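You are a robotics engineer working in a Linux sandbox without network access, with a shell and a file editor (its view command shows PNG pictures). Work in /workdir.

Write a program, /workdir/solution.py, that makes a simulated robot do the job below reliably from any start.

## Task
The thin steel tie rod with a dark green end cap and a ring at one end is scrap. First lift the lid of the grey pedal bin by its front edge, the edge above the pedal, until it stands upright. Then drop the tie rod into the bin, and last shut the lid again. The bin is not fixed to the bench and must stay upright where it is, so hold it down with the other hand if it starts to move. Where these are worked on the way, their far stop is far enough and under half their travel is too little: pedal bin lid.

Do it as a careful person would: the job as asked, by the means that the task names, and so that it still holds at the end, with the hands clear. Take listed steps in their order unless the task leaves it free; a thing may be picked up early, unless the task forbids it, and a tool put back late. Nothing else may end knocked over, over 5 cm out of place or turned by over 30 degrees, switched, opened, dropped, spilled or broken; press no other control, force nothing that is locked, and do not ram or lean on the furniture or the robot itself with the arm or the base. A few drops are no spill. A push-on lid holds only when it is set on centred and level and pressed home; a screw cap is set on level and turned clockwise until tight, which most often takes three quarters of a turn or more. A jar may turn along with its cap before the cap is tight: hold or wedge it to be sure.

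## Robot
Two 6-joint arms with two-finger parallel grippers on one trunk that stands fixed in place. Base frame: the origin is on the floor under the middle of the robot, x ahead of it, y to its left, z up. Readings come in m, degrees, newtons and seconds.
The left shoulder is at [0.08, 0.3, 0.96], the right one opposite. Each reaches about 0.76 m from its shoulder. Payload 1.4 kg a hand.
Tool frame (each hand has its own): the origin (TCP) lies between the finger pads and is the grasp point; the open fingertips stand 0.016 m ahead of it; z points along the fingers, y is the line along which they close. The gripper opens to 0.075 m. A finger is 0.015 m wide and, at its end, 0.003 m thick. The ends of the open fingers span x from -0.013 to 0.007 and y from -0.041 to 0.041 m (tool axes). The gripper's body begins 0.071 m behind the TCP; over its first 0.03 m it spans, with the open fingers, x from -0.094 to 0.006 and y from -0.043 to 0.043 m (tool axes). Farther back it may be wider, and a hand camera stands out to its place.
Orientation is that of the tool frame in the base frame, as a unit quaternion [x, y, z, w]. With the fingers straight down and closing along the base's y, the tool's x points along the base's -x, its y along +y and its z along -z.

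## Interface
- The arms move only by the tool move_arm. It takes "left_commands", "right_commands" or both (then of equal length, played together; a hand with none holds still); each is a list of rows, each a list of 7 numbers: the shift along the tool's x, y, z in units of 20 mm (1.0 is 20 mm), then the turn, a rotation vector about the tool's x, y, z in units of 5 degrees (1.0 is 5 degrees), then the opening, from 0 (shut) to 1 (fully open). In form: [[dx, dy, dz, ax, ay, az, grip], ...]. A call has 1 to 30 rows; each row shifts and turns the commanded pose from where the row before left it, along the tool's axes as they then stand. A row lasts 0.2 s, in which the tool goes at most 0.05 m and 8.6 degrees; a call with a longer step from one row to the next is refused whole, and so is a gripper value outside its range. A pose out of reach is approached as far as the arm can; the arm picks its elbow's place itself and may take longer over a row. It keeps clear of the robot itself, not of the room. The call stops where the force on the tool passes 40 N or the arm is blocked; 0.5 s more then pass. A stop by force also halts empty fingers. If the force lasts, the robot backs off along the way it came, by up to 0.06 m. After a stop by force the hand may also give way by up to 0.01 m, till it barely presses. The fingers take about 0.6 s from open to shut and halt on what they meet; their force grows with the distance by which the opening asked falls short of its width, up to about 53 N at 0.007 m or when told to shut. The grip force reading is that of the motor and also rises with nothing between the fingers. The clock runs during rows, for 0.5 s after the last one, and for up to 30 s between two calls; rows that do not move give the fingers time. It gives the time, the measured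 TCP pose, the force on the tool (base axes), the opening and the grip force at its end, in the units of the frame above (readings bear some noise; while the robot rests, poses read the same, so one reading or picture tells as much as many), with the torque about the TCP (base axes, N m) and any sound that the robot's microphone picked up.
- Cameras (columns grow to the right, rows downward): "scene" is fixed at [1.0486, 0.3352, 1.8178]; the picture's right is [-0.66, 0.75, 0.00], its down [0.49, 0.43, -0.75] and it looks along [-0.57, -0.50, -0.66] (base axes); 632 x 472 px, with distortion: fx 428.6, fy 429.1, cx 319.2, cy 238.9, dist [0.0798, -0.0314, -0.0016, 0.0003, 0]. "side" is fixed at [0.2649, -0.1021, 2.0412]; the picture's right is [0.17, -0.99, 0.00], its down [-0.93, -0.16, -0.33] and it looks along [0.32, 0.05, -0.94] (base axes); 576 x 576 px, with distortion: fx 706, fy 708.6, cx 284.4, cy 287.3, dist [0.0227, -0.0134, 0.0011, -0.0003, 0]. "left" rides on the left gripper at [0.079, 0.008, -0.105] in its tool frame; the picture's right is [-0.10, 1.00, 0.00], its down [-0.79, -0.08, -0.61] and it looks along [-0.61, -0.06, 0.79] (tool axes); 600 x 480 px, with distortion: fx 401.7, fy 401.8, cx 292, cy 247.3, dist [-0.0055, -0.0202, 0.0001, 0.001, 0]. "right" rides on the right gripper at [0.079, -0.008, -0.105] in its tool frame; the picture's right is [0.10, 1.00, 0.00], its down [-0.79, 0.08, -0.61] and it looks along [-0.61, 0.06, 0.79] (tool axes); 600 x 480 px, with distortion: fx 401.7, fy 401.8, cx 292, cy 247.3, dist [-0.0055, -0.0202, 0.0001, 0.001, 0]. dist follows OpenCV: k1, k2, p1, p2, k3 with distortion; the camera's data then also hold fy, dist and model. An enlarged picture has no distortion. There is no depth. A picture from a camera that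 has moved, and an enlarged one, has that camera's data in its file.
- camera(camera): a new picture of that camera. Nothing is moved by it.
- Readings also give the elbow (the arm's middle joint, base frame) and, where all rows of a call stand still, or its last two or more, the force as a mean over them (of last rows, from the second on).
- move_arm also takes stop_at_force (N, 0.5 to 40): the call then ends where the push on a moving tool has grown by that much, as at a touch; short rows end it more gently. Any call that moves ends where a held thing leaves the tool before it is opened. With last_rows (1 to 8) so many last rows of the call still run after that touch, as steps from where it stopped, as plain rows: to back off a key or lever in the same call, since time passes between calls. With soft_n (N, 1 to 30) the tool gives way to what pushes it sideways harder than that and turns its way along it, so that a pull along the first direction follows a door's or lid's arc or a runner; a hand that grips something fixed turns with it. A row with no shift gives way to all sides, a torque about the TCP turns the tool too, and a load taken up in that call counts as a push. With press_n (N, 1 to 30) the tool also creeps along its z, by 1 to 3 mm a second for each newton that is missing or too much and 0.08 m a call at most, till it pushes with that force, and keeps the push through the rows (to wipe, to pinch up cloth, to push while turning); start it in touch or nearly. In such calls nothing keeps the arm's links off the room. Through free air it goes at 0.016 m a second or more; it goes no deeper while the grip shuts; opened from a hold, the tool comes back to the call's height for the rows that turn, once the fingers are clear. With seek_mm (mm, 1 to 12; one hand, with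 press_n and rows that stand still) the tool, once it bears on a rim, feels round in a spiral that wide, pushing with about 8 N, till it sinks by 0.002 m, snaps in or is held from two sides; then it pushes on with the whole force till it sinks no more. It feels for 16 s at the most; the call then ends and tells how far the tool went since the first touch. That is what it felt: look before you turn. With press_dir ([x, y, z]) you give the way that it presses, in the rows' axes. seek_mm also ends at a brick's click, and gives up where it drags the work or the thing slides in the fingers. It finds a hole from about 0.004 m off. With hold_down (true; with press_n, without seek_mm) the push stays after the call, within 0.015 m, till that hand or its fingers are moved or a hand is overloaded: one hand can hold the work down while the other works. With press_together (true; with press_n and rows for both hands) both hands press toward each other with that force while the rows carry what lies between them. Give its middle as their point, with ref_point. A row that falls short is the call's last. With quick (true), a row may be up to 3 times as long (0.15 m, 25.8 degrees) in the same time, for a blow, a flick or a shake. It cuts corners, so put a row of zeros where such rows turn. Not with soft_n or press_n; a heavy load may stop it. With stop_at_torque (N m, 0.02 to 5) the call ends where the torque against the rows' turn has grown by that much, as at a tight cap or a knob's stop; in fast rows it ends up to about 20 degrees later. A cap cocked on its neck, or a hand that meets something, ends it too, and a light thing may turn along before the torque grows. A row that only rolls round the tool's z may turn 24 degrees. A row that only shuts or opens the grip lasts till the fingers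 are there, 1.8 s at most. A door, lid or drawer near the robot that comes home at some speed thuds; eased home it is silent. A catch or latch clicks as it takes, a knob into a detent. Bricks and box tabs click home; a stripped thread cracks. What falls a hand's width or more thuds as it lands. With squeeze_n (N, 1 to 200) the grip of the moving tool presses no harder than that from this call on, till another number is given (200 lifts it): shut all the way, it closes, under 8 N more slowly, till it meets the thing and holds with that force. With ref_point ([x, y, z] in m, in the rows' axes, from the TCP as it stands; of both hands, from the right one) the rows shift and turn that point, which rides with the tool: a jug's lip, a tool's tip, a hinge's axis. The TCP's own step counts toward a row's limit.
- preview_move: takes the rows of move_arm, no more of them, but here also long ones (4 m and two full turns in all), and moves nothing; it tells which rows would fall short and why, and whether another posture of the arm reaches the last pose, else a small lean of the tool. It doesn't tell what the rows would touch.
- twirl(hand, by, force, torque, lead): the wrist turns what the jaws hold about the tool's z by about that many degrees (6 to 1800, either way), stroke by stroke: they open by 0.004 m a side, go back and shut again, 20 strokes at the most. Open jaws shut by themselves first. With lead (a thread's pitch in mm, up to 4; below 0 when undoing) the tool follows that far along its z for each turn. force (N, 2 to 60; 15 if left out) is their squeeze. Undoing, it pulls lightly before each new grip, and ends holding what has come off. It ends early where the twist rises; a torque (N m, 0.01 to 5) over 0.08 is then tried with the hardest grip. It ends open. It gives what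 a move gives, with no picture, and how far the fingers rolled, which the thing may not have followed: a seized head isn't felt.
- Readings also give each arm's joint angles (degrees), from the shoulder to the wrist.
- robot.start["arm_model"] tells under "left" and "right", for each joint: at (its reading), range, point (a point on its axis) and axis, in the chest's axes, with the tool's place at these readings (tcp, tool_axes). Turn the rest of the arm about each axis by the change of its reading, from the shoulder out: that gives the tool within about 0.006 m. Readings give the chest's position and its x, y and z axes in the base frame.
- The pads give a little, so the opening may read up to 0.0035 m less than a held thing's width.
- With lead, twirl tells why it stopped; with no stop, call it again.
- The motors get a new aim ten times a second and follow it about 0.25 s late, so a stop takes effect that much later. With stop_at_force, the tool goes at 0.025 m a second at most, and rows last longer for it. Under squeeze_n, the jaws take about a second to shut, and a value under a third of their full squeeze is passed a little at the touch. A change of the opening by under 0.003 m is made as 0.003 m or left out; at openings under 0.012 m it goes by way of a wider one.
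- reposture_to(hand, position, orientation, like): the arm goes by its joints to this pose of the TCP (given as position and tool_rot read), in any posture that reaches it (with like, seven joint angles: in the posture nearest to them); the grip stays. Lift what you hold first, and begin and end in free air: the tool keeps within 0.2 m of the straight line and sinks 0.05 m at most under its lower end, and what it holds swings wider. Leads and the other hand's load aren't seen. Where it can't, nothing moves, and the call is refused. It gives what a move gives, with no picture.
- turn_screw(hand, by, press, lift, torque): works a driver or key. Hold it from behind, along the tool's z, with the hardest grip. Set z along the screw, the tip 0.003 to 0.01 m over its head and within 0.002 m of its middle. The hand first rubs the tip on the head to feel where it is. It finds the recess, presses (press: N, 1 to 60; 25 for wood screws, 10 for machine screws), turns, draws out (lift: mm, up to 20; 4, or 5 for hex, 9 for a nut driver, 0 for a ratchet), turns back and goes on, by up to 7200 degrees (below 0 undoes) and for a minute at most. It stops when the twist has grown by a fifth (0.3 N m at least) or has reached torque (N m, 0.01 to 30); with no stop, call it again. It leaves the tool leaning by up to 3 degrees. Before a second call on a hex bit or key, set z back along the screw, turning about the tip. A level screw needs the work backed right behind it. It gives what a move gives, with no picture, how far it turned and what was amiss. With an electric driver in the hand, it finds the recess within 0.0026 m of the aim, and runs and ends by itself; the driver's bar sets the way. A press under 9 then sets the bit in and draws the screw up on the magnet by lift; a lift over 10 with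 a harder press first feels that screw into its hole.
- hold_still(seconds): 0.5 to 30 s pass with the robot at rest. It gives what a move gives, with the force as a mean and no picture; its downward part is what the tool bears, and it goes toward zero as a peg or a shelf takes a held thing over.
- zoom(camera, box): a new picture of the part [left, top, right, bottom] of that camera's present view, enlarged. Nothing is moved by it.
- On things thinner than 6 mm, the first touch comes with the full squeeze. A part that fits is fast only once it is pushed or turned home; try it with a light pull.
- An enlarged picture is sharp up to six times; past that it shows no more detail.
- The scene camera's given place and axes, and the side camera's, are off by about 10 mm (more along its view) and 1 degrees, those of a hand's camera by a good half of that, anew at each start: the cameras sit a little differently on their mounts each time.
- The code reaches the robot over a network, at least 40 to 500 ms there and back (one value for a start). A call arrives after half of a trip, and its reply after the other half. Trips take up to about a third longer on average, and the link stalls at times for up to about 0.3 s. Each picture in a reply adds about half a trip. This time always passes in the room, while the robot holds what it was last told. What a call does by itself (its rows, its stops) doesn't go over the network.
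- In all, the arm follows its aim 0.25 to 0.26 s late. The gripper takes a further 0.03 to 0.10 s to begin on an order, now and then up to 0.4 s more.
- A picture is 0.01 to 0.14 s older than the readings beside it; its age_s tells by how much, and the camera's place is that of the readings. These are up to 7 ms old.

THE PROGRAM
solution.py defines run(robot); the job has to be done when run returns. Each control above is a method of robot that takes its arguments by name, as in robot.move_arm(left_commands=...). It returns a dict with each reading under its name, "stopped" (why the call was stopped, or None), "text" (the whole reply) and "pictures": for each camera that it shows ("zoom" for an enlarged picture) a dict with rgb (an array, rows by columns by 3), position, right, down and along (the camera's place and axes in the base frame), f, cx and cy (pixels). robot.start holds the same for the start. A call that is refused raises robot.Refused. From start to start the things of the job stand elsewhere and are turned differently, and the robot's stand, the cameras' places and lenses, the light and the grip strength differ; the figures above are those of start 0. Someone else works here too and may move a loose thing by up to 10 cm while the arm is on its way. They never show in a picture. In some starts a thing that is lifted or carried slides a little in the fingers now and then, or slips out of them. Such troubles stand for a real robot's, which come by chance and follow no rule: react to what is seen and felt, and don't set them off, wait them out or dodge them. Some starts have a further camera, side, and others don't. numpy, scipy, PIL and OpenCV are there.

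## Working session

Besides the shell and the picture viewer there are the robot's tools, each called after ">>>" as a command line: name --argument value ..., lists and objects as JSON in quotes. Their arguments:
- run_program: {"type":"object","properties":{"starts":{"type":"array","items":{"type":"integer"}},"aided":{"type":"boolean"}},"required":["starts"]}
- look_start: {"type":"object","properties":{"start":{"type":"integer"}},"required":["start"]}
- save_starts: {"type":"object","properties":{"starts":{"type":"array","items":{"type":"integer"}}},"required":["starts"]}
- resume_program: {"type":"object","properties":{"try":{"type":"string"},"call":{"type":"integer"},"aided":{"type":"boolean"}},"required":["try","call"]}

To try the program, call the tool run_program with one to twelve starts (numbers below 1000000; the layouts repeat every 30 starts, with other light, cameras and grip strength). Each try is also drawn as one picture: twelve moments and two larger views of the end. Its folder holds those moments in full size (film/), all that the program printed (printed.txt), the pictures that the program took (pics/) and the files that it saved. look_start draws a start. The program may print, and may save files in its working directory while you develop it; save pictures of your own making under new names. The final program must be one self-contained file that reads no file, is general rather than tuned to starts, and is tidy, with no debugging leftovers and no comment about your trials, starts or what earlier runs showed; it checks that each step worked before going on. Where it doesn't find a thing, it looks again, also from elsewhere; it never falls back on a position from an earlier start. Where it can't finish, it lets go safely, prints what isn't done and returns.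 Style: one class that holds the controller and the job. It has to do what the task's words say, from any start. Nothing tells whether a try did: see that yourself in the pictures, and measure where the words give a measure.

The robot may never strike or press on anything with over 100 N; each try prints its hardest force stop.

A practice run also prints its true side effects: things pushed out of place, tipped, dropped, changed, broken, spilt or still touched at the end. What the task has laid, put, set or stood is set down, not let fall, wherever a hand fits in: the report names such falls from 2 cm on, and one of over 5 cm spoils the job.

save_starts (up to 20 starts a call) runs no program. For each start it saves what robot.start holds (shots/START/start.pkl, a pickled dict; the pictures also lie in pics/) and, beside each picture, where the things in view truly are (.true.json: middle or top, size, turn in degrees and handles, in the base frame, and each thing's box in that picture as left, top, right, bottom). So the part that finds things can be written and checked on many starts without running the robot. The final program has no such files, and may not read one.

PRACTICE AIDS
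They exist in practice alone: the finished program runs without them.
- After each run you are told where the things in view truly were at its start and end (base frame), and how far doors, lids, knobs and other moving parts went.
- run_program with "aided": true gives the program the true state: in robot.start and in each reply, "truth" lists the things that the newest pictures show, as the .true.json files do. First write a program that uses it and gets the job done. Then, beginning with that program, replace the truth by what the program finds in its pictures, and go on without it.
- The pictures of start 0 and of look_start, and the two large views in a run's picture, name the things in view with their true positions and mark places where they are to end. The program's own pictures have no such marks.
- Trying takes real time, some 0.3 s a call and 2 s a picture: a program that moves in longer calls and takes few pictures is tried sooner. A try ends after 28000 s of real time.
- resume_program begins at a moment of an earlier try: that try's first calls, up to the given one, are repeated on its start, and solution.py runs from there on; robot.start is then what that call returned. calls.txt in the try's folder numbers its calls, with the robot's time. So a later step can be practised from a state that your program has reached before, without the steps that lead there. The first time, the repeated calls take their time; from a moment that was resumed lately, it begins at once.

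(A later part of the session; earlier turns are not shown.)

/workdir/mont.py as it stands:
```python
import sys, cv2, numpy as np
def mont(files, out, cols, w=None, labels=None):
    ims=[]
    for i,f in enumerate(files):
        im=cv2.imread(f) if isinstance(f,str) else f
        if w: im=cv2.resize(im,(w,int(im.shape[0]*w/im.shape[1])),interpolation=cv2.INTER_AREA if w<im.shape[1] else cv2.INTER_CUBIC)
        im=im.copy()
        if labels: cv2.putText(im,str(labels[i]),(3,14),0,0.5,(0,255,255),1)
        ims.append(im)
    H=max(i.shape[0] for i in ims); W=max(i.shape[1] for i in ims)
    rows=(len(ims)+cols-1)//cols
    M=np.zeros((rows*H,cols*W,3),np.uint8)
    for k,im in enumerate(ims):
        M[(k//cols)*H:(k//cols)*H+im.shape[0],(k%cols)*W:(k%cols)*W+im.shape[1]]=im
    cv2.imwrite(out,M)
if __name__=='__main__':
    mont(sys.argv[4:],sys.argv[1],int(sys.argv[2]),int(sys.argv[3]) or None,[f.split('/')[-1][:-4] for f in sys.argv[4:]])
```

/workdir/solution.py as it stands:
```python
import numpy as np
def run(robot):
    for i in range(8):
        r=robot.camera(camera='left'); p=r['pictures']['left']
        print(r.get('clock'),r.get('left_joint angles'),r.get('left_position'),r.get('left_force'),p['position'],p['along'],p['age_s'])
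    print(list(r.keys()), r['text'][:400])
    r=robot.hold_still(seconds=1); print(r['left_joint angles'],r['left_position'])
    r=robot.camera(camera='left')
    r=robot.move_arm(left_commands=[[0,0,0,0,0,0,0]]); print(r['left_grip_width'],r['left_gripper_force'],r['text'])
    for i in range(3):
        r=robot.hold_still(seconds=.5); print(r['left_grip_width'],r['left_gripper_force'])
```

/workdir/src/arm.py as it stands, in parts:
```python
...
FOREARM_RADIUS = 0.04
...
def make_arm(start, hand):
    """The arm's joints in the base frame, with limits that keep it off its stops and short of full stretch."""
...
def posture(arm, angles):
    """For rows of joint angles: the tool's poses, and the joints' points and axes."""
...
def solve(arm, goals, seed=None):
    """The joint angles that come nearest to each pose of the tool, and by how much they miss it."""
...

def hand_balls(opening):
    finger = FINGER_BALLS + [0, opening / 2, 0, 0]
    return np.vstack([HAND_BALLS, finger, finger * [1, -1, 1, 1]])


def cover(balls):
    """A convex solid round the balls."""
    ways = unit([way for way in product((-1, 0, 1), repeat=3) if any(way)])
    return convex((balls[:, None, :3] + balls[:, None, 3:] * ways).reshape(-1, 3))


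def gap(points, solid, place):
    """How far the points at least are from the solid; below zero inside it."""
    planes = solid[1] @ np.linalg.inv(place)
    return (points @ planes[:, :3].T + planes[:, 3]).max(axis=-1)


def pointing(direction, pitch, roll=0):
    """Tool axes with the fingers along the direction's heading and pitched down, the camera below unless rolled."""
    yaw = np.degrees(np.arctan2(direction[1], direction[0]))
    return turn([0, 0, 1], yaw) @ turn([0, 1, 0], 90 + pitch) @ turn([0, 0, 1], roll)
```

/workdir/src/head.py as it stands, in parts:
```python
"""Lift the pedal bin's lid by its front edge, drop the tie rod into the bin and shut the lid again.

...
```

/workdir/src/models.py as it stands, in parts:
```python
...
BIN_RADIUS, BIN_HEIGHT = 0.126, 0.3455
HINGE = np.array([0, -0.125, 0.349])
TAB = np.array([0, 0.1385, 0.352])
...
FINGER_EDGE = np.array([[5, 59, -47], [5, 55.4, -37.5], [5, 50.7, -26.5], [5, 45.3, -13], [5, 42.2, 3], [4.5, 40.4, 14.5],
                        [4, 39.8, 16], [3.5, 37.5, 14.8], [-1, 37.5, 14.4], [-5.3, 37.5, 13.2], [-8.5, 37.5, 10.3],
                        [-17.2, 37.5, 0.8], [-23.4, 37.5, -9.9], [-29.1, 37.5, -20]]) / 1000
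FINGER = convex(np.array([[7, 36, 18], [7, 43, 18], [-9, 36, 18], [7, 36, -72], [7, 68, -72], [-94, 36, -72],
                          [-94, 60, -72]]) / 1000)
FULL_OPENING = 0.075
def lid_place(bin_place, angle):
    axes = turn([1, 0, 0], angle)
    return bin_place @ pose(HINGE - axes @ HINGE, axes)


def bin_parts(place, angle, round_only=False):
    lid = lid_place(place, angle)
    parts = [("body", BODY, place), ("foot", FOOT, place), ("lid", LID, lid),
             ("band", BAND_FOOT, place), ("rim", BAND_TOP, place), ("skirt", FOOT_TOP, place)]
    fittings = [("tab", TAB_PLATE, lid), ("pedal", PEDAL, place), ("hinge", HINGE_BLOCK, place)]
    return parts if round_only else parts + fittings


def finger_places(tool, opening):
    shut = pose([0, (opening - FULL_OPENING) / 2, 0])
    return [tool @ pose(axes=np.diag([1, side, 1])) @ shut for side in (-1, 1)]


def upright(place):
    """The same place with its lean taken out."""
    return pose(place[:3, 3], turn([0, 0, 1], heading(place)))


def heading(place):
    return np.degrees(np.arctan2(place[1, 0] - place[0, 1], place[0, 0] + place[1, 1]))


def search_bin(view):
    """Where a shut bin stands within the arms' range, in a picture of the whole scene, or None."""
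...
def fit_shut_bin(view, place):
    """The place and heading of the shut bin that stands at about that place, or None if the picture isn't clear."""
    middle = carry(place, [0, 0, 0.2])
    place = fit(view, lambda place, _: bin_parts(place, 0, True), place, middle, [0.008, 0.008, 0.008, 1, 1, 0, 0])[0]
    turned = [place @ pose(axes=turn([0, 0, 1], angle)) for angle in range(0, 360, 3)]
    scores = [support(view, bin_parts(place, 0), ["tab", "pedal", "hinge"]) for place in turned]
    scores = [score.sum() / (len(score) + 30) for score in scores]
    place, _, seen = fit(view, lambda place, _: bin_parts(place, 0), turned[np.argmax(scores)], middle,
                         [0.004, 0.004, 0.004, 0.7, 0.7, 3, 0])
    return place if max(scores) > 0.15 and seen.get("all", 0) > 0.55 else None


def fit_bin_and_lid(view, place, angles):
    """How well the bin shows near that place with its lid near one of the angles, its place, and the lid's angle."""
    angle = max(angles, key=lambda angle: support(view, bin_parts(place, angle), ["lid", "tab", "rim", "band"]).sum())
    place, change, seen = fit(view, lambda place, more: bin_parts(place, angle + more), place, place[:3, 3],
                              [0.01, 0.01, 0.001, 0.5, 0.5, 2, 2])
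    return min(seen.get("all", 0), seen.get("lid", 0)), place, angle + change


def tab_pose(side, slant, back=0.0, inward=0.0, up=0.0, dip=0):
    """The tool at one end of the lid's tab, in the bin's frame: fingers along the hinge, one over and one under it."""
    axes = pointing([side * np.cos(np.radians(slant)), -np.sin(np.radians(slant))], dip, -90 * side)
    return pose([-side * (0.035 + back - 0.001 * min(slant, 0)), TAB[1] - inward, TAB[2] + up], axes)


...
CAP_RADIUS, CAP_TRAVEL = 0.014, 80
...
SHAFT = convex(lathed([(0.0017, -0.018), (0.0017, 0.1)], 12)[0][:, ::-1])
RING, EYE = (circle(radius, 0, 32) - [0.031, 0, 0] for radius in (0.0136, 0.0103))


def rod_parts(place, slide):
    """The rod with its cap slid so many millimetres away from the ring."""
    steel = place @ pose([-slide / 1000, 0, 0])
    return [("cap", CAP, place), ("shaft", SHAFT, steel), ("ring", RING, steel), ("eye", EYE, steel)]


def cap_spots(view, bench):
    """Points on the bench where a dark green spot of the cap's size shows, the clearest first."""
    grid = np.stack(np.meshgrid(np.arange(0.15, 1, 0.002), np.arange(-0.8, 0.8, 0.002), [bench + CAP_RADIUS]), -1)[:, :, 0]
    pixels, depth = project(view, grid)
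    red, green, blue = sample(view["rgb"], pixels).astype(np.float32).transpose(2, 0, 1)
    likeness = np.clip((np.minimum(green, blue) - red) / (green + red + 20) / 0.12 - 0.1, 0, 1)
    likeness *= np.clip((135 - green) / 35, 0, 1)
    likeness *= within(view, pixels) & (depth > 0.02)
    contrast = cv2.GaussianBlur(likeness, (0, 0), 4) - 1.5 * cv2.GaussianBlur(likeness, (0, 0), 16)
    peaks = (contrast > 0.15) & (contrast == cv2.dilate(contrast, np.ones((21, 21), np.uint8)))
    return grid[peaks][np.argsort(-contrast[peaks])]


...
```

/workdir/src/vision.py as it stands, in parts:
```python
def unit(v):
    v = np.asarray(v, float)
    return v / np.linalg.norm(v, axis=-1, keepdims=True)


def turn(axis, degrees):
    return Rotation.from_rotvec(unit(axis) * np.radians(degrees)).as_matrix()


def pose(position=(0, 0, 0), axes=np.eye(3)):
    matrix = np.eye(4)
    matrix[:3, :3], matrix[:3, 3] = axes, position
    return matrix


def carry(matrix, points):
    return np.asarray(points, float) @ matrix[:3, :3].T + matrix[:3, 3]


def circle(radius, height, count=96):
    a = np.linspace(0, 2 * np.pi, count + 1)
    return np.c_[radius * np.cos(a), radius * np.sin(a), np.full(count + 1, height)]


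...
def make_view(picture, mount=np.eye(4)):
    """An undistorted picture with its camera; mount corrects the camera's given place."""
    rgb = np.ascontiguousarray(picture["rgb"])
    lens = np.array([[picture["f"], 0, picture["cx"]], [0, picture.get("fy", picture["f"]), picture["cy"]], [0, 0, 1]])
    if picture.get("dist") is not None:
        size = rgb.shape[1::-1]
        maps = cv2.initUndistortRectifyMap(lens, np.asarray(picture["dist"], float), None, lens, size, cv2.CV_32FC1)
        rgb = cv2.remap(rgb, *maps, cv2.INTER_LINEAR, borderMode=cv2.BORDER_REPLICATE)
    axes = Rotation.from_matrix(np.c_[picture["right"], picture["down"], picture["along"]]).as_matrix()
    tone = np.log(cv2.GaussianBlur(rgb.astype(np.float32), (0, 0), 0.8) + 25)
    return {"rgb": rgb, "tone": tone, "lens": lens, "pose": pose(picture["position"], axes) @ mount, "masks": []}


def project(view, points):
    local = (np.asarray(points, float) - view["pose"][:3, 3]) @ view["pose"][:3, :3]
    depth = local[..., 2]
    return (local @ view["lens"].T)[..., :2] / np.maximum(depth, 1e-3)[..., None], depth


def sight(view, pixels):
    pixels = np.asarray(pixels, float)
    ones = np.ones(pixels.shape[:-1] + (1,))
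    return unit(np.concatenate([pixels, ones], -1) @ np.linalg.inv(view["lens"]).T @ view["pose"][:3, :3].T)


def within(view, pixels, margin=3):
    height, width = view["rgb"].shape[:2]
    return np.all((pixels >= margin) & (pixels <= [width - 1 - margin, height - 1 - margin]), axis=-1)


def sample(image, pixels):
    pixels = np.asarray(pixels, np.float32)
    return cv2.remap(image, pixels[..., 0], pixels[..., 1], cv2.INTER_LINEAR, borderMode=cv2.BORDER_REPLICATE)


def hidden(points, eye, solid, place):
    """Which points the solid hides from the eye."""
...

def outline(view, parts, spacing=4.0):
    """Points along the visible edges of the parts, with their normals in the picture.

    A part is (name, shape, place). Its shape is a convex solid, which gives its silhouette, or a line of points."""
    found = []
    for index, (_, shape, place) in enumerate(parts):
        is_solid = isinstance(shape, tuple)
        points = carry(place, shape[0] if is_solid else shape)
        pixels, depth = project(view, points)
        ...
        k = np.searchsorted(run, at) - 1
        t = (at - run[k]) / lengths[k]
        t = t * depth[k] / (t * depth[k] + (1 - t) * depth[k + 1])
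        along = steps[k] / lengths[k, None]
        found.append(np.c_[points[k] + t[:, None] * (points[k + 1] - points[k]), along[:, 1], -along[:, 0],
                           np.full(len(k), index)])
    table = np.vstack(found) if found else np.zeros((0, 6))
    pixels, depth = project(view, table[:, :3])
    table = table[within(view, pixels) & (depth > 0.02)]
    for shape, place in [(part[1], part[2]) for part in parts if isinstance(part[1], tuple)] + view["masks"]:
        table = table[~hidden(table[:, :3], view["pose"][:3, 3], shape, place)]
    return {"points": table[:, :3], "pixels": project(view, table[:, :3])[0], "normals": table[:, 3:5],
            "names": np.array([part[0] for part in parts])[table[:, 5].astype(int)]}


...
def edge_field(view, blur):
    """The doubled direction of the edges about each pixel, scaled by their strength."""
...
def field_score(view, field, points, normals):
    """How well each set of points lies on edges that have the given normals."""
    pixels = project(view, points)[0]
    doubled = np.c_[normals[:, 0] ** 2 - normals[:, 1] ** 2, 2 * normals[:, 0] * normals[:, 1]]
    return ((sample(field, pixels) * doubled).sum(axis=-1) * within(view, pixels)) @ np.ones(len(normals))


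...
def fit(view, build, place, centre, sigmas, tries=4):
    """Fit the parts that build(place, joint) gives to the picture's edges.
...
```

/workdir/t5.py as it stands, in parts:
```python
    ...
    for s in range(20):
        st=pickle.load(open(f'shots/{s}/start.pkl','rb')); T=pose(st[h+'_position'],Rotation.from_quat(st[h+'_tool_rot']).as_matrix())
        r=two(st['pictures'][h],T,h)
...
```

```bash
cd /workdir && python3 - <<'E'
v=open('src/vision.py').read()
v=v.replace('''"pose": pose(picture["position"], axes) @ mount, "masks": []}''','''"pose": pose(picture["position"], axes) @ mount,
            "masks": [], "balls": np.zeros((0, 4))}''')
v=v.replace('''    """An undistorted picture with its camera; mount corrects the camera's given place."""''','''    """An undistorted picture with its camera; mount corrects the camera's given place.

    Its masks (solids with their places) and balls (x, y, z, radius) stand for things that hide others."""''')
i=v.index('def sight'); j=v.index('def within')
v=v[:i]+v[j:]
v=v.replace('''def outline(''','''def behind_balls(points, eye, balls):
    """Which points the balls hide from the eye."""
    centres = balls[:, :3] - eye
    along = unit(points - eye) @ centres.T
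    nearer = along < np.linalg.norm(points - eye, axis=1)[:, None]
    return (nearer & ((centres ** 2).sum(axis=1) - along ** 2 < balls[:, 3] ** 2)).any(axis=1)


def outline(''')
v=v.replace('''    table = table[within(view, pixels) & (depth > 0.02)]
''','''    eye = view["pose"][:3, 3]
    table = table[within(view, pixels) & (depth > 0.02) & ~behind_balls(table[:, :3], eye, view["balls"])]
''').replace('''table[~hidden(table[:, :3], view["pose"][:3, 3], shape, place)]''','''table[~hidden(table[:, :3], eye, shape, place)]''')
open('src/vision.py','w').write(v)

a=open('src/arm.py').read()
i=a.index('def cover'); j=a.index('def gap')
a=a[:i]+a[j:]
a=a.replace('''def hand_balls''','''def other_hand(hand):
    return HANDS[1 - HANDS.index(hand)]


def hand_balls''')
open('src/arm.py','w').write(a)

m=open('src/models.py').read()
m=m.replace('''

def rod_parts''','''ROD_BALLS = np.array([[-0.035, 0, 0, 0.014], [0, 0, 0, 0.018], [0.095, 0, 0, 0.006]])


def rod_parts''')
m=m.replace("for radius in (0.0136, 0.0103))\n\nROD_BALLS","for radius in (0.0136, 0.0103))\nROD_BALLS")
i=m.index('def cap_spots')
m=m[:i]+'''def dark_green(view, points):
    """From 0 to 1, how much the picture has the cap's colour at these points, given in rows and columns."""
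    pixels, depth = project(view, points)
    red, green, blue = sample(view["rgb"], pixels).astype(np.float32).transpose(2, 0, 1)
    hue = np.clip((np.minimum(green, blue) - red) / (green + red + 20) / 0.12 - 0.1, 0, 1)
    return hue * np.clip((135 - green) / 35, 0, 1) * (within(view, pixels) & (depth > 0.02))


def cap_spots(view, bench):
    """Points on the bench where a dark green spot of the cap's size shows, the clearest first."""
    grid = np.stack(np.meshgrid(np.arange(0.15, 1, 0.002), np.arange(-0.8, 0.8, 0.002), [bench + CAP_RADIUS]), -1)[:, :, 0]
    likeness = dark_green(view, grid)
    contrast = cv2.GaussianBlur(likeness, (0, 0), 4) - 1.5 * cv2.GaussianBlur(likeness, (0, 0), 16)
    peaks = (contrast > 0.15) & (contrast == cv2.dilate(contrast, np.ones((21, 21), np.uint8)))
    return grid[peaks][np.argsort(-contrast[peaks])]


def fit_rod(view, spot, headings):
    """The rod whose cap shows at about that spot in a close picture: its place, its cap's slide, what was seen."""
    pixels_per_mm = view["lens"][0, 0] / project(view, spot)[1] / 1000
    field = edge_field(view, 2 * pixels_per_mm)

    def score(guess):
        edges = outline(view, rod_parts(*guess), 4 * pixels_per_mm)
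        return field_score(view, field, edges["points"][None], edges["normals"])[0] if len(edges["points"]) else 0

    places = [pose(spot, turn([0, 0, 1], angle)) for angle in headings]
    place, slide = max(product(places, range(0, CAP_TRAVEL + 1, 16)), key=score)
    place, change, seen = fit(view, lambda place, more: rod_parts(place, slide + more), place, spot,
                              [0.006, 0.006, 0.012, 2, 3, 4, 5])
    return place, slide + change, seen


def search_rod(view, near, radius, facing=None):
    """The place of the rod's cap within that radius, with x along the longer bare end (or as facing), or None."""
    spots = [spot for spot in cap_spots(view, near[2] - CAP_RADIUS) if np.linalg.norm(spot - near) < radius]
    headings = range(0, 360, 5) if facing is None else [facing + half + more for half in (0, 180) for more in (-8, 0, 8)]
    for spot in spots[:3]:
        place, slide, seen = fit_rod(view, spot, headings)
        cap, around = (dark_green(view, carry(place, circle(r, 0))[None]).mean() for r in (0.008, 0.032))
        if seen.get("cap", 0) > 0.5 and seen.get("shaft", 0) > 0.4 and cap - around > 0.45:
            about = slide > CAP_TRAVEL / 2 if facing is None else np.cos(np.radians(heading(place) - facing)) < 0
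            return upright(place) @ pose(axes=turn([0, 0, 1], 180 * about))
    return None
'''
open('src/models.py','w').write(m)
E
cat > src/job.py <<'E'
UPRIGHT, SHUT = 91.5, -1.5
LID_STAGES = (45, 60, 76)
ROD_GRIP_AT, ROD_OPENING, EMPTY = 0.04, 0.05, 0.0007
TRIES = 6


class Job:
    """Drives both arms and does the job. A step that goes wrong raises RuntimeError and is tried again."""

    def __init__(self, robot):
        self.robot, self.reading, self.heard = robot, robot.start, ""
        self.cameras = [name for name in robot.start["pictures"] if name not in HANDS]
        self.arms = {hand: make_arm(robot.start, hand) for hand in HANDS}
        self.aim = {hand: self.read_tool(hand) for hand in HANDS}
        self.home = dict(self.aim)
        self.opening = {hand: FULL_OPENING for hand in HANDS}
        self.errors = {hand: (np.eye(4), np.eye(4)) for hand in HANDS}
        self.mounts = {hand: self.fit_mount(hand, robot.start["pictures"][hand]) for hand in HANDS}
        self.bin, self.bin_seen_by, self.bin_slides, self.steady_hand = None, {}, False, None
        self.lid, self.lid_hand, self.tab_grip = 0.0, None, None
        self.rod, self.rod_hand, self.rod_grip, self.rod_left_over_bin = None, None, None, False

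    # Readings

    def read_tool(self, hand):
        return pose(self.reading[hand + "_position"], Rotation.from_quat(self.reading[hand + "_tool_rot"]).as_matrix())

    def tool(self, hand):
        """Where the tool is, with the known error of its reading taken out."""
        shift, twist = self.errors[hand]
        return shift @ self.read_tool(hand) @ twist

    def as_read(self, hand, poses):
        shift, twist = self.errors[hand]
        return np.linalg.inv(shift) @ np.asarray(poses) @ np.linalg.inv(twist)

    def anchor(self, hand, read, true):
        """Take it that the tool is at the true pose when it reads that pose."""
        self.errors[hand] = pose(true[:3, 3] - read[:3, 3]), pose(axes=read[:3, :3].T @ true[:3, :3])

    def angles(self, hand):
        return np.array(self.reading[hand + "_joint angles"])[self.arms[hand]["joints"]]

    def width(self, hand):
        return self.reading[hand + "_grip_width"]

    def shoulder(self, hand):
        return self.arms[hand]["points"][1]

    # Room to move

    def balls(self, hand, angles, opening=None):
        """For rows of joint angles: balls (x, y, z, radius) that cover the forearm, the hand and what it holds."""
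        shift, twist = self.errors[hand]
        tools, joints, _ = posture(self.arms[hand], angles)
        own = hand_balls(self.opening[hand] if opening is None else opening)
        if hand == self.rod_hand:
            own = np.vstack([own, np.c_[carry(np.linalg.inv(self.rod_grip), ROD_BALLS[:, :3]), ROD_BALLS[:, 3]]])
        forearm = np.hstack([np.linspace(joints[:, 2], joints[:, 3], 6, axis=1), joints[:, 4:]])
        carried = np.array([carry(tool, own[:, :3]) for tool in tools @ twist])
        radii = np.r_[np.full(forearm.shape[1], FOREARM_RADIUS), own[:, 3]]
        return np.dstack([np.hstack([forearm, carried]) + shift[:3, 3], np.tile(radii, (len(angles), 1))])

    def balls_now(self, hand):
        return self.balls(hand, self.angles(hand)[None])[0]

    def bin_solids(self):
        parts = [] if self.bin is None else bin_parts(self.bin, self.lid)
        return [(shape, place) for name, shape, place in parts if name in ("body", "lid", "tab", "pedal")]

    def clearance(self, hand, angles, opening=None):
        """For rows of joint angles: how far the arm stays from the bin and from the other arm."""
        balls, other = self.balls(hand, angles, opening), self.balls_now(other_hand(hand))
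        gaps = [(np.linalg.norm(balls[:, :, None, :3] - other[:, :3], axis=3) - other[:, 3]).min(axis=2)]
        gaps += [gap(balls[..., :3], shape, place) for shape, place in self.bin_solids()]
        return (np.min(gaps, axis=0) - balls[..., 3]).min(axis=1)

    def room(self, hand, poses, opening=None):
        """The clearance at each pose of the tool, or -1 where the arm doesn't reach."""
        angles, miss = solve(self.arms[hand], self.as_read(hand, poses))
        return np.where(miss < 0.001, self.clearance(hand, angles, opening), -1)

    # Motion

    def send(self, hand, aims, step=0.03, **options):
        """Command the hand through these poses, given as it reads them and drawn in to its reach."""
        angles, miss = solve(self.arms[hand], np.asarray(aims), self.angles(hand))
        if miss.max() > 0.03:
            raise RuntimeError(f"the {hand} hand can't reach that far")
        rows, last, grip = [], self.aim[hand], self.opening[hand] / FULL_OPENING
        for aim in np.where(miss[:, None, None] < 0.001, aims, posture(self.arms[hand], angles)[0]):
            shift = aim[:3, 3] - last[:3, 3]
            twist = Rotation.from_matrix(last[:3, :3].T @ aim[:3, :3]).as_rotvec(degrees=True)
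            count = int(max(np.linalg.norm(shift) / step, np.linalg.norm(twist) / 6)) + 1
            for done in range(count):
                axes = last[:3, :3] @ Rotation.from_rotvec(twist * done / count, degrees=True).as_matrix()
                rows.append(np.r_[shift @ axes / count / 0.02, twist / count / 5, grip].tolist())
            last = aim
        for first in range(0, len(rows), 30):
            self.reading = self.robot.move_arm(**{hand + "_commands": rows[first:first + 30]}, **options)
            self.heard += str(self.reading.get("heard", ""))
            if self.reading["stopped"]:
                self.aim[hand] = self.read_tool(hand)
                raise RuntimeError(f"the {hand} hand was stopped: {self.reading['stopped']}")
        self.aim[hand] = last

    def set_opening(self, hand, opening, **options):
        self.opening[hand] = opening
        self.send(hand, [self.aim[hand]], **options)

    def shift_to(self, hand, goal, step=0.01):
        """Go straight to a pose nearby, keeping the lead that the command has over the soft arm."""
        lead = self.aim[hand][:3, 3] - self.read_tool(hand)[:3, 3]
        self.send(hand, [pose(lead) @ self.as_read(hand, goal)], step)

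    def settle(self, hand, goal):
        for _ in range(3):
            self.shift_to(hand, goal)
            if np.linalg.norm(self.tool(hand)[:3, 3] - goal[:3, 3]) < 0.002:
                break

    def back_off(self, hand):
        self.send(hand, [self.aim[hand] @ pose([0, 0, -0.06])], 0.015)

    def travel(self, hand, goal):
        """Go to a pose by the shortest way of the joints that stays up and clear of the bin and the other arm."""
        arm, wanted = self.arms[hand], self.as_read(hand, goal)
        ends = np.vstack([solve(arm, self.aim[hand][None], self.angles(hand))[0], solve(arm, wanted[None])[0]])
        end_room, end_spots = self.clearance(hand, ends), posture(arm, ends)[0][:, :3, 3]
        scatter = np.random.default_rng(0).normal(size=(800, 6)) * np.linspace(0, 40, 800)[:, None]
        vias = np.clip(ends.mean(axis=0) + scatter, arm["low"], arm["high"])
        for via in sorted(vias, key=lambda via: np.linalg.norm(via - ends, axis=1).sum()):
            path = np.vstack([np.linspace(a, b, int(np.abs(b - a).max() / 4) + 2)[1:]
                              for a, b in ((ends[0], via), (via, ends[1]))])
            tools = posture(arm, path)[0]
            spots = tools[:, :3, 3]
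            needed = (end_room - 0.008 + 0.2 * np.linalg.norm(spots[:, None] - end_spots, axis=2)).min(axis=1)
            stays_up = spots[:, 2].min() > end_spots[:, 2].min() - 0.015 and spots[:, 0].min() > 0.17
            if stays_up and np.all(self.clearance(hand, path) > np.minimum(needed, 0.055)):
                self.send(hand, [*tools[:-1], wanted])
                return
        raise RuntimeError(f"the {hand} hand has no clear way")

    def go_home(self, hand):
        """Bring the open hand back to where it began, or nearer to the trunk if the bin is close to that place."""
        self.errors[hand], self.opening[hand] = (np.eye(4), np.eye(4)), FULL_OPENING
        homes = [pose([-back, 0, 0]) @ self.home[hand] for back in (0, 0.04, 0.08, 0.12)]
        self.travel(hand, homes[np.argmax(np.minimum(self.room(hand, homes), 0.05))])

    # Pictures

    def fit_mount(self, hand, picture):
        """How well the fingers show in the hand's picture, and the correction of its camera's place that they give."""
        view, tool = make_view(picture), self.read_tool(hand)
        place, _, seen = fit(view, lambda place, _: finger_parts(place, self.width(hand)), tool, view["pose"][:3, 3],
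                             [0.006, 0.006, 0.006, 0.6, 0.6, 0.6, 0])
        return seen.get("all", 0), np.linalg.inv(view["pose"]) @ tool @ np.linalg.inv(place) @ view["pose"]

    def hand_view(self, hand):
        picture = self.robot.camera(camera=hand)["pictures"][hand]
        if self.mounts[hand][0] < 0.8:
            self.mounts[hand] = max(self.mounts[hand], self.fit_mount(hand, picture), key=lambda mount: mount[0])
        view = make_view(picture, self.mounts[hand][1])
        view["pose"] = self.tool(hand) @ np.linalg.inv(self.read_tool(hand)) @ view["pose"]
        view["masks"] = [(FINGER, place) for _, _, place in finger_parts(self.tool(hand), self.width(hand))]
        return view

    def fixed_view(self, camera):
        return make_view(self.robot.camera(camera=camera)["pictures"][camera])

    def close_up(self, camera, spot, radius):
        """An enlarged view of the surroundings of a spot by a fixed camera, with the arms masked out."""
        whole = make_view(self.robot.start["pictures"][camera])
        middle, depth = project(whole, spot)
        size = np.array(whole["rgb"].shape[1::-1])
        half = min(radius * whole["lens"][0, 0] / depth, size.min() / 2)
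        middle = np.clip(middle, half, size - half)
        box = np.r_[middle - half, middle + half].astype(int).tolist()
        view = make_view(self.robot.zoom(camera=camera, box=box)["pictures"]["zoom"])
        view["balls"] = np.vstack([self.balls_now(hand) for hand in HANDS]) + [0, 0, 0, 0.01]
        return view

    # The bin

    def find_bin(self):
        """Find the shut bin with the fixed cameras; failing that, draw the hands up and look with theirs as well."""
        places = self.spot_bin()
        if not places:
            for hand in HANDS:
                self.travel(hand, pose(self.shoulder(hand) + [0.17, 0, 0.08], pointing([0.5, -self.shoulder(hand)[1]], 50)))
            views = [self.hand_view(hand) for hand in HANDS]
            places = self.spot_bin() or [fit_shut_bin(view, search_bin(view)) for view in views]
        middles = [place @ pose([0, 0, 0.2]) for place in places if place is not None]
        if not middles:
            raise RuntimeError("the bin wasn't found")
        self.bin, self.lid = upright(np.mean(middles, axis=0)) @ pose([0, 0, -0.2]), 0.0

    def spot_bin(self):
        """The places of the shut bin by the fixed cameras that show it."""
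        self.bin_seen_by = {}
        for camera in self.cameras:
            place = search_bin(self.fixed_view(camera))
            if place is not None:
                place = fit_shut_bin(self.close_up(camera, carry(place, [0, 0, 0.2]), 0.26), place)
            if place is not None:
                self.bin_seen_by[camera] = place
        return list(self.bin_seen_by.values())

    def measure_bin(self, angles):
        """The lid's angle, near one of these, and whether the bin has moved; None if no fixed camera shows that."""
        best = 0.55, None, None
        for camera, before in self.bin_seen_by.items():
            view = self.close_up(camera, carry(lid_place(before, np.mean(angles) / 2), [0, 0, 0.3]), 0.36)
            trust, place, angle = fit_bin_and_lid(view, before, angles)
            if trust > best[0]:
                best = trust, angle, np.linalg.inv(before) @ place
            if trust > 0.72:
                break
        _, angle, change = best
        if angle is None:
            return None
        corners = np.array([[0, 0, 0], TAB, HINGE])
        has_moved = np.linalg.norm(carry(change, corners) - corners, axis=1).max() > 0.014
        if has_moved:
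            self.bin_seen_by = {camera: before @ upright(change) for camera, before in self.bin_seen_by.items()}
            self.bin = self.bin @ upright(change)
        return angle, has_moved

    def survey_bin(self):
        """With no hand on the bin: see where it stands and how far its lid is open."""
        measured = self.measure_bin(range(0, 96, 2))
        if measured is None and self.bin_seen_by:
            for hand in HANDS:
                self.go_home(hand)
            measured = self.measure_bin(range(0, 96, 2))
        if measured is not None:
            self.lid = measured[0] if measured[0] > 3 else 0.0
        elif self.lid < 3:
            self.find_bin()

    def hold_bin(self):
        """Lay the other hand's shut fingers across the front of the rim and keep pressing down."""
        if self.steady_hand:
            return
        hand = other_hand(self.lid_hand)
        spots = [spot for spot in circle(BIN_RADIUS - 0.02, BIN_HEIGHT + 0.045, 24) if spot[1] > 0]
        poses = np.array([pose(spot, pointing(-spot, pitch)) for spot, pitch in product(spots, (25, 10))])
        room = self.room(hand, self.bin @ poses, 0)
        best = np.argmax(np.minimum(room, 0.015) + 0.1 * poses[:, 1, 3])
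        if room[best] < 0.005:
            raise RuntimeError("the bin slides, and the other hand has no room to hold it")
        self.opening[hand] = 0
        self.travel(hand, self.bin @ poses[best])
        self.steady_hand = hand
        self.send(hand, [self.aim[hand]] * 15, press_n=8, press_dir=(-poses[best, 2, :3]).tolist(), hold_down=True)

    def release_bin(self):
        hand, self.steady_hand = self.steady_hand, None
        if hand:
            self.aim[hand] = self.read_tool(hand)
            self.send(hand, [pose([0, 0, 0.05]) @ self.aim[hand]], 0.015)
            self.go_home(hand)

    # The lid

    def plan_tab_grip(self, hands, sides):
        """The hand, the end of the tab and the slant of the fingers with which the lid's whole way is within reach."""
        options = []
        for hand, side, slant in product(hands, sides, (8, 4, 0, -3)):
            arc = [lid_place(self.bin, angle) @ tab_pose(side, slant) for angle in np.linspace(0, UPRIGHT, 10)]
            options.append((solve(self.arms[hand], self.as_read(hand, arc))[1].max(), hand, side, slant))
        miss, *choice = min(options, key=lambda option: max(option[0], 0.001))
        if miss > 0.025:
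            raise RuntimeError("no hand can take the lid all the way")
        return choice

    def sight_tab(self, hand, shift, tilt):
        """Correct the hand's pose by where its camera shows the bin, expected to within about that shift and tilt."""
        tab = carry(lid_place(self.bin, self.lid), TAB)
        place, _, seen = fit(self.hand_view(hand), lambda place, _: bin_parts(place, self.lid), self.bin, tab,
                             [shift] * 3 + [tilt] * 3 + [0], tries=8)
        off = np.linalg.norm(carry(lid_place(place, self.lid), TAB) - tab)
        if min(seen.get(name, 0) for name in ("all", "lid", "tab")) < 0.45 or off > 3.5 * shift:
            raise RuntimeError("the lid's front edge isn't where it was expected")
        self.anchor(hand, self.read_tool(hand), self.bin @ np.linalg.inv(place) @ self.tool(hand))

    def take_tab(self):
        """Come up to the lid's front edge in looks that get closer, and pinch its tab."""
        hand, side, _ = self.plan_tab_grip(HANDS, (1, -1))
        lookouts = [lid_place(self.bin, self.lid) @ tab_pose(side, slant, back, 0.06, 0.07, 10)
                    for back, slant in product((0.16, 0.13, 0.1), (20, 10, 0))]
        self.opening[hand] = FULL_OPENING
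        self.travel(hand, lookouts[np.argmax(np.minimum(self.room(hand, lookouts), 0.05))])
        measured = self.measure_bin([self.lid])
        if measured is not None and measured[1]:
            raise RuntimeError("the bin has been moved")
        self.sight_tab(hand, 0.02, 2.5)
        # The arm's own reading places the bin better than a far camera does.
        shift, twist = self.errors[hand]
        self.bin, self.errors[hand] = np.linalg.inv(shift) @ self.bin, (np.eye(4), twist)

        lid = lid_place(self.bin, self.lid)
        self.travel(hand, lid @ tab_pose(side, 8, 0.07, 0, 0.04, 8))
        self.sight_tab(hand, 0.007, 1.5)
        self.lid_hand, self.tab_grip = hand, tab_pose(side, self.plan_tab_grip([hand], [side])[2])
        self.settle(hand, lid @ self.tab_grip @ pose([0, 0, -0.04]))
        self.sight_tab(hand, 0.004, 1.2)
        self.settle(hand, lid @ self.tab_grip @ pose([0, 0, -0.02]))
        self.settle(hand, lid @ self.tab_grip)
        self.set_opening(hand, 0, squeeze_n=15)
        self.anchor(hand, self.aim[hand], lid @ self.tab_grip)
        self.check_tab()

    def check_tab(self):
        if not 0.002 < self.width(self.lid_hand) < 0.009:
            raise RuntimeError("the lid's tab isn't between the fingers")

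    def release_lid(self):
        self.release_bin()
        hand, self.lid_hand = self.lid_hand, None
        if hand:
            self.set_opening(hand, FULL_OPENING)
            self.back_off(hand)

    def swing_lid(self, goal):
        """Lead the lid round its hinge to that angle, gently at the end, and give the angle that it truly has."""
        hand = self.lid_hand
        self.check_tab()
        angles = goal + (self.lid - goal) * np.linspace(1, 0, int(abs(goal - self.lid) / 2) + 4)[1:] ** 1.3
        self.send(hand, self.as_read(hand, [lid_place(self.bin, angle) @ self.tab_grip for angle in angles]))
        self.lid = goal
        self.check_tab()
        angle, has_moved = self.measure_bin(np.clip(goal + np.arange(-10, 9, 2), 0, 94)) or (goal, False)
        if has_moved:
            self.bin_slides, self.lid = True, angle
            self.anchor(hand, self.aim[hand], lid_place(self.bin, angle) @ self.tab_grip)
        return angle

    def move_lid(self, goal):
        """Swing the lid in stages; once the bin has moved, the other hand holds it down while the rim is free."""
        if self.lid_hand is None:
            self.take_tab()
        low, high = sorted((self.lid, goal))
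        stages = sorted((stage for stage in LID_STAGES if low + 3 < stage < high - 3), reverse=bool(goal < self.lid))
        for stage in stages + [goal]:
            if self.bin_slides and min(stage, self.lid) > LID_STAGES[0] - 8:
                self.hold_bin()
            else:
                self.release_bin()
            angle = self.swing_lid(stage)
        if abs(goal - angle) > 4:
            angle = self.swing_lid(self.lid + np.clip(0.7 * (goal - angle), -6, 6))
        self.release_bin()
        return angle

    # The rod

    def spot_rod(self):
        """The rod's place by the fixed cameras, or None."""
        for camera, bin_seen in self.bin_seen_by.items():
            as_seen = bin_seen @ np.linalg.inv(self.bin)
            for spot in cap_spots(self.fixed_view(camera), bin_seen[2, 3])[:2]:
                view = self.close_up(camera, spot, 0.13)
                view["masks"] = [(shape, as_seen @ place) for shape, place in self.bin_solids()]
                place = search_rod(view, spot, 0.03)
                if place is not None:
                    return pose(self.bin[:3, 3] - bin_seen[:3, 3]) @ place
        return None

    def look_over(self, hand, spot):
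        """Hold the hand's camera over a spot on the bench; gives the rod's place if it shows there, else None."""
        poses = [pose(spot, turn([0, 0, 1], yaw) @ pointing(spot - self.shoulder(hand), pitch)) @ pose([0.05, aside, -0.17])
                 for aside, yaw, pitch in product((0, 0.05, -0.05), (0, 25, -25), (70, 60, 50))]
        room = np.minimum(self.room(hand, poses, FULL_OPENING), 0.06)
        if room.max() < 0.03:
            return None
        self.opening[hand] = FULL_OPENING
        self.travel(hand, poses[np.argmax(room)])
        return search_rod(self.hand_view(hand), spot, 0.25)

    def scan_for_rod(self):
        """Look with a free hand where the rod last lay and all round the bin; gives its place or None."""
        spots = [] if self.rod is None else [self.rod[:3, 3]]
        spots += [carry(self.bin, turn([0, 0, 1], angle) @ [0, distance, CAP_RADIUS])
                  for distance, angle in [(0.27, 0), (0.47, 0)] + [(0.27, angle) for angle in (50, -50, 110, -110, 180)]]
        for hand in HANDS:
            if hand != self.lid_hand:
                for spot in spots:
                    place = self.look_over(hand, spot)
                    if place is not None:
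                        return place
                self.go_home(hand)
        return None

    def plan_rod_grip(self, hand, rod):
        """The tool's pose in the rod's frame for a pinch on the bare shaft, fingertips on the bench; None if no room."""
        grips, costs = [], []
        for yaw, tilt, lean, more in product((0, 180), range(-10, 41, 10), range(-30, 31, 10), (0, 0.02, 0.04)):
            axes = turn([1, 0, 0], lean) @ turn([0, 0, 1], yaw) @ pointing([1, 0], 90 - tilt)
            lowest = min(axes[2] @ [0.004, side * 0.3 * ROD_OPENING, 0.016] for side in (-1, 1))
            depth = (CAP_RADIUS + 0.001 + lowest) / -axes[2, 2]
            grips.append(pose([ROD_GRIP_AT + more, 0, 0] + depth * axes[:, 2], axes))
            costs.append(0.0001 * abs(tilt - 20) + 0.0005 * abs(lean) + 0.2 * more)
        room = np.minimum(*(self.room(hand, rod @ np.array(grips) @ pose([0, 0, -back]), ROD_OPENING) for back in (0, 0.06)))
        best = np.argmax(np.minimum(room, 0.02) - costs)
        return grips[best] if room[best] > 0.002 else None

    def plan_drop(self, hand, grip):
        """The pose at which the held rod hangs well inside the bin's mouth, the hand clear of the rim; or None."""
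        middle = carry(self.bin, [0, 0, BIN_HEIGHT])
        way = unit((middle - self.shoulder(hand)) * [1, 1, 0])
        choices = product(np.arange(-0.04, 0.06, 0.015), (0.1, 0.115, 0.13, 0.15), (0, 10, 20, 35), (0, 25, -25, 45, -45))
        poses = np.array([pose(middle - short * way + [0, 0, height], pointing(way, pitch, roll))
                          for short, height, pitch, roll in choices])
        rods = np.array([carry(tool @ np.linalg.inv(grip), ROD_BALLS[:, :3]) for tool in poses])
        inside = BIN_RADIUS - np.linalg.norm((rods - middle)[..., :2], axis=2).max(axis=1)
        room = self.room(hand, poses, ROD_OPENING)
        best = np.argmax(2 * np.minimum(room, 0.04) + inside - 0.05 * poses[:, 2, 3] - 0.01 * np.abs(poses[:, 2, 1]))
        return poses[best] if room[best] > 0.015 and inside[best] > 0.02 else None

    def choose_rod_hand(self, rod):
        """The hand that can both take the rod and bring it over the bin; the one at the lid only if need be."""
        for hand in sorted(HANDS, key=lambda hand: hand == self.lid_hand):
            grip = self.plan_rod_grip(hand, rod)
            if grip is not None and self.plan_drop(hand, grip) is not None:
                return hand
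        raise RuntimeError("no hand can take the rod where it lies")

    def sight_rod(self, hand):
        rod = search_rod(self.hand_view(hand), self.rod[:3, 3], 0.025, heading(self.rod))
        if rod is None:
            raise RuntimeError("the rod isn't where it was")
        self.rod = rod

    def pick_rod(self, hand):
        """Come down on the rod in looks that get closer, pinch its shaft and lift it."""
        rod = self.look_over(hand, self.rod[:3, 3])
        grip = None if rod is None else self.plan_rod_grip(hand, rod)
        if grip is None:
            raise RuntimeError("the rod doesn't lie where the hand can take it")
        self.rod, self.opening[hand] = rod, ROD_OPENING
        self.travel(hand, self.rod @ grip @ pose([0, 0, -0.06]))
        self.sight_rod(hand)
        self.settle(hand, self.rod @ grip @ pose([0, 0, -0.022]))
        self.sight_rod(hand)
        self.settle(hand, self.rod @ grip @ pose([0, 0, -0.012]))
        self.shift_to(hand, self.rod @ grip, 0.005)
        self.set_opening(hand, 0, squeeze_n=200)
        self.rod_hand, self.rod_grip = hand, grip
        self.check_rod()
        self.send(hand, [pose([0, 0, 0.07]) @ self.aim[hand]], 0.012)
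        self.check_rod()

    def check_rod(self):
        if self.width(self.rod_hand) < EMPTY:
            raise RuntimeError("the rod isn't between the fingers")

    def drop_rod(self):
        """Raise the rod beside the bin, swing it over the mouth and let it fall."""
        hand, here = self.rod_hand, self.tool(self.rod_hand)[:3, 3]
        drop = self.plan_drop(hand, self.rod_grip)
        if drop is None:
            raise RuntimeError("the hand with the rod doesn't reach over the bin")
        raised = pose([*here[:2], drop[2, 3]], pointing(here - self.shoulder(hand), 10))
        for goal in [raised, drop] if self.room(hand, [raised])[0] > 0.02 else [drop]:
            self.travel(hand, goal)
            self.check_rod()
        self.shift_to(hand, drop)
        self.check_rod()
        self.heard = ""
        self.set_opening(hand, ROD_OPENING)
        self.send(hand, [self.aim[hand]] * 3)
        self.set_opening(hand, 0)
        if self.width(hand) > EMPTY:
            raise RuntimeError("the rod still hangs in the fingers")

    def withdraw(self):
        """Take empty hands up and away, noting whether the rod left them over the bin."""
        if self.rod_hand and self.width(self.rod_hand) < EMPTY:
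            self.rod_left_over_bin = np.linalg.norm((self.tool(self.rod_hand) - self.bin)[:2, 3]) < BIN_RADIUS
            self.rod_hand = None
        for hand in HANDS:
            if hand not in (self.lid_hand, self.rod_hand):
                if self.bin is not None and self.tool(hand)[2, 3] < self.bin[2, 3] + 0.06:
                    self.back_off(hand)
                self.go_home(hand)

    def put_rod_back(self):
        hand = self.rod_hand
        if hand:
            self.travel(hand, self.rod @ self.rod_grip @ pose([0, 0, -0.06]))
            self.shift_to(hand, self.rod @ self.rod_grip @ pose([0, 0, -0.004]))
            self.set_opening(hand, ROD_OPENING)
            self.rod_hand = None
            self.withdraw()

    # The steps

    def open_lid(self):
        if self.lid < UPRIGHT - 6 and self.move_lid(UPRIGHT) < UPRIGHT - 6:
            raise RuntimeError("the lid doesn't stand upright")

    def discard_rod(self):
        if self.rod_hand is None:
            rod = self.spot_rod()
            rod = self.scan_for_rod() if rod is None else rod
            if rod is None and self.rod_left_over_bin:
                return
            if rod is None:
                raise RuntimeError("the rod wasn't found")
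            self.rod, self.rod_left_over_bin = rod, False
            hand = self.choose_rod_hand(rod)
            if hand == self.lid_hand:
                self.leave_lid()
            if self.lid < UPRIGHT - 6:
                self.open_lid()
                raise RuntimeError("the lid didn't stay up")
            self.pick_rod(hand)
        self.drop_rod()
        self.withdraw()
        if "thud" not in self.heard or self.spot_rod() is not None:
            raise RuntimeError("the rod may have missed the bin")

    def shut_lid(self):
        if self.lid > 0:
            self.move_lid(SHUT)
        self.release_lid()
        self.withdraw()
        self.survey_bin()
        if self.lid > 0:
            raise RuntimeError("the lid isn't shut")

    def leave_lid(self):
        self.release_lid()
        self.survey_bin()

    def attempt(self, step, recover=None):
        """Whether the step worked within a few tries; recover runs before each further try."""
        for tried in range(TRIES):
            try:
                if tried and recover:
                    recover()
                step()
                return True
            except (RuntimeError, self.robot.Refused) as trouble:
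                print(f"{step.__name__}: {trouble}")
        return False

    def run(self):
        opened = self.attempt(self.find_bin) and self.attempt(self.open_lid, self.leave_lid)
        dropped = opened and self.attempt(self.discard_rod, self.withdraw)
        if not dropped:
            self.attempt(self.withdraw)
            self.attempt(self.put_rod_back)
        shut = self.bin is not None and self.attempt(self.shut_lid, self.leave_lid)
        if not shut:
            self.attempt(self.release_lid)
            self.attempt(self.withdraw)
        undone = [name for name, done in (("lift the lid", opened), ("drop the tie rod into the bin", dropped),
                                          ("shut the lid", shut)) if not done]
        print("Not done: " + "; ".join(undone) if undone else "The tie rod is in the bin and the lid is shut.")


def run(robot):
    Job(robot).run()
E
python3 - <<'E'
m=open('/workdir/src/models.py').read()
m=m.replace('''def finger_places(tool, opening):
    shut = pose([0, (opening - FULL_OPENING) / 2, 0])
    return [tool @ pose(axes=np.diag([1, side, 1])) @ shut for side in (-1, 1)]''','''def finger_parts(tool, opening):
    shut = pose([0, (opening - FULL_OPENING) / 2, 0])
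    return [(name, FINGER_EDGE, tool @ pose(axes=np.diag([1, side, 1])) @ shut) for name, side in zip(HANDS, (-1, 1))]''')
m=m.replace('''    middle = carry(place, [0, 0, 0.2])
    place = fit(view, lambda place, _: bin_parts(place, 0, True)''','''    if place is None:
        return None
    middle = carry(place, [0, 0, 0.2])
    place = fit(view, lambda place, _: bin_parts(place, 0, True)''')
open('/workdir/src/models.py','w').write(m)
E
cat > build.py <<'E'
import sys
parts=[open(f'/workdir/src/{n}.py').read().strip('\n') for n in ('head','vision','models','arm','job')]
text='\n\n\n'.join(parts)+'\n'
open('/workdir/src/all.py','w').write(text)
for extra in sys.argv[1:]: text+='\n\n'+open(extra).read()
open('/workdir/solution.py','w').write(text)
E
cat > dev.py <<'E'
import numpy as np, cv2, pickle, json, glob, time
from mont import mont
np.set_printoptions(precision=4,suppress=True,linewidth=200)
for n in ('head','vision','models','arm','job'): exec(compile(open(f'/workdir/src/{n}.py').read(),f'/workdir/src/{n}.py','exec'))
def tr(e,n):
    for t in e['truth'] or []:
        if t['name']==n: return t
def tool(e,h): return pose(e['read'][h+'_position'],Rotation.from_quat(e['read'][h+'_tool_rot']).as_matrix())
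def draw(view,edges,k=2,trust=None):
    im=cv2.resize(view['rgb'][...,::-1],None,fx=k,fy=k,interpolation=cv2.INTER_CUBIC)
    for i,p in enumerate(edges['pixels']):
        cv2.circle(im,(int(round((p[0]+.5)*k-.5)),int(round((p[1]+.5)*k-.5))),1,(0,255,0) if trust is None or trust[i]>.3 else (0,0,255),-1)
    return im
STARTS=[1,2,3,5,7,12,14,17]
def load(s): return pickle.load(open(f'/workdir/data/{s}.pkl','rb'))
def start(s): return pickle.load(open(f'/workdir/shots/{s}/start.pkl','rb'))
def calib(pic,T,w):
    v=make_view(pic)
    b=lambda p,j:finger_parts(p,w)
    pl,_,seen=fit(v,b,T,v['pose'][:3,3],[.006]*3+[.6]*3+[0])
    M=np.linalg.inv(v['pose'])@T@np.linalg.inv(pl)@v['pose']
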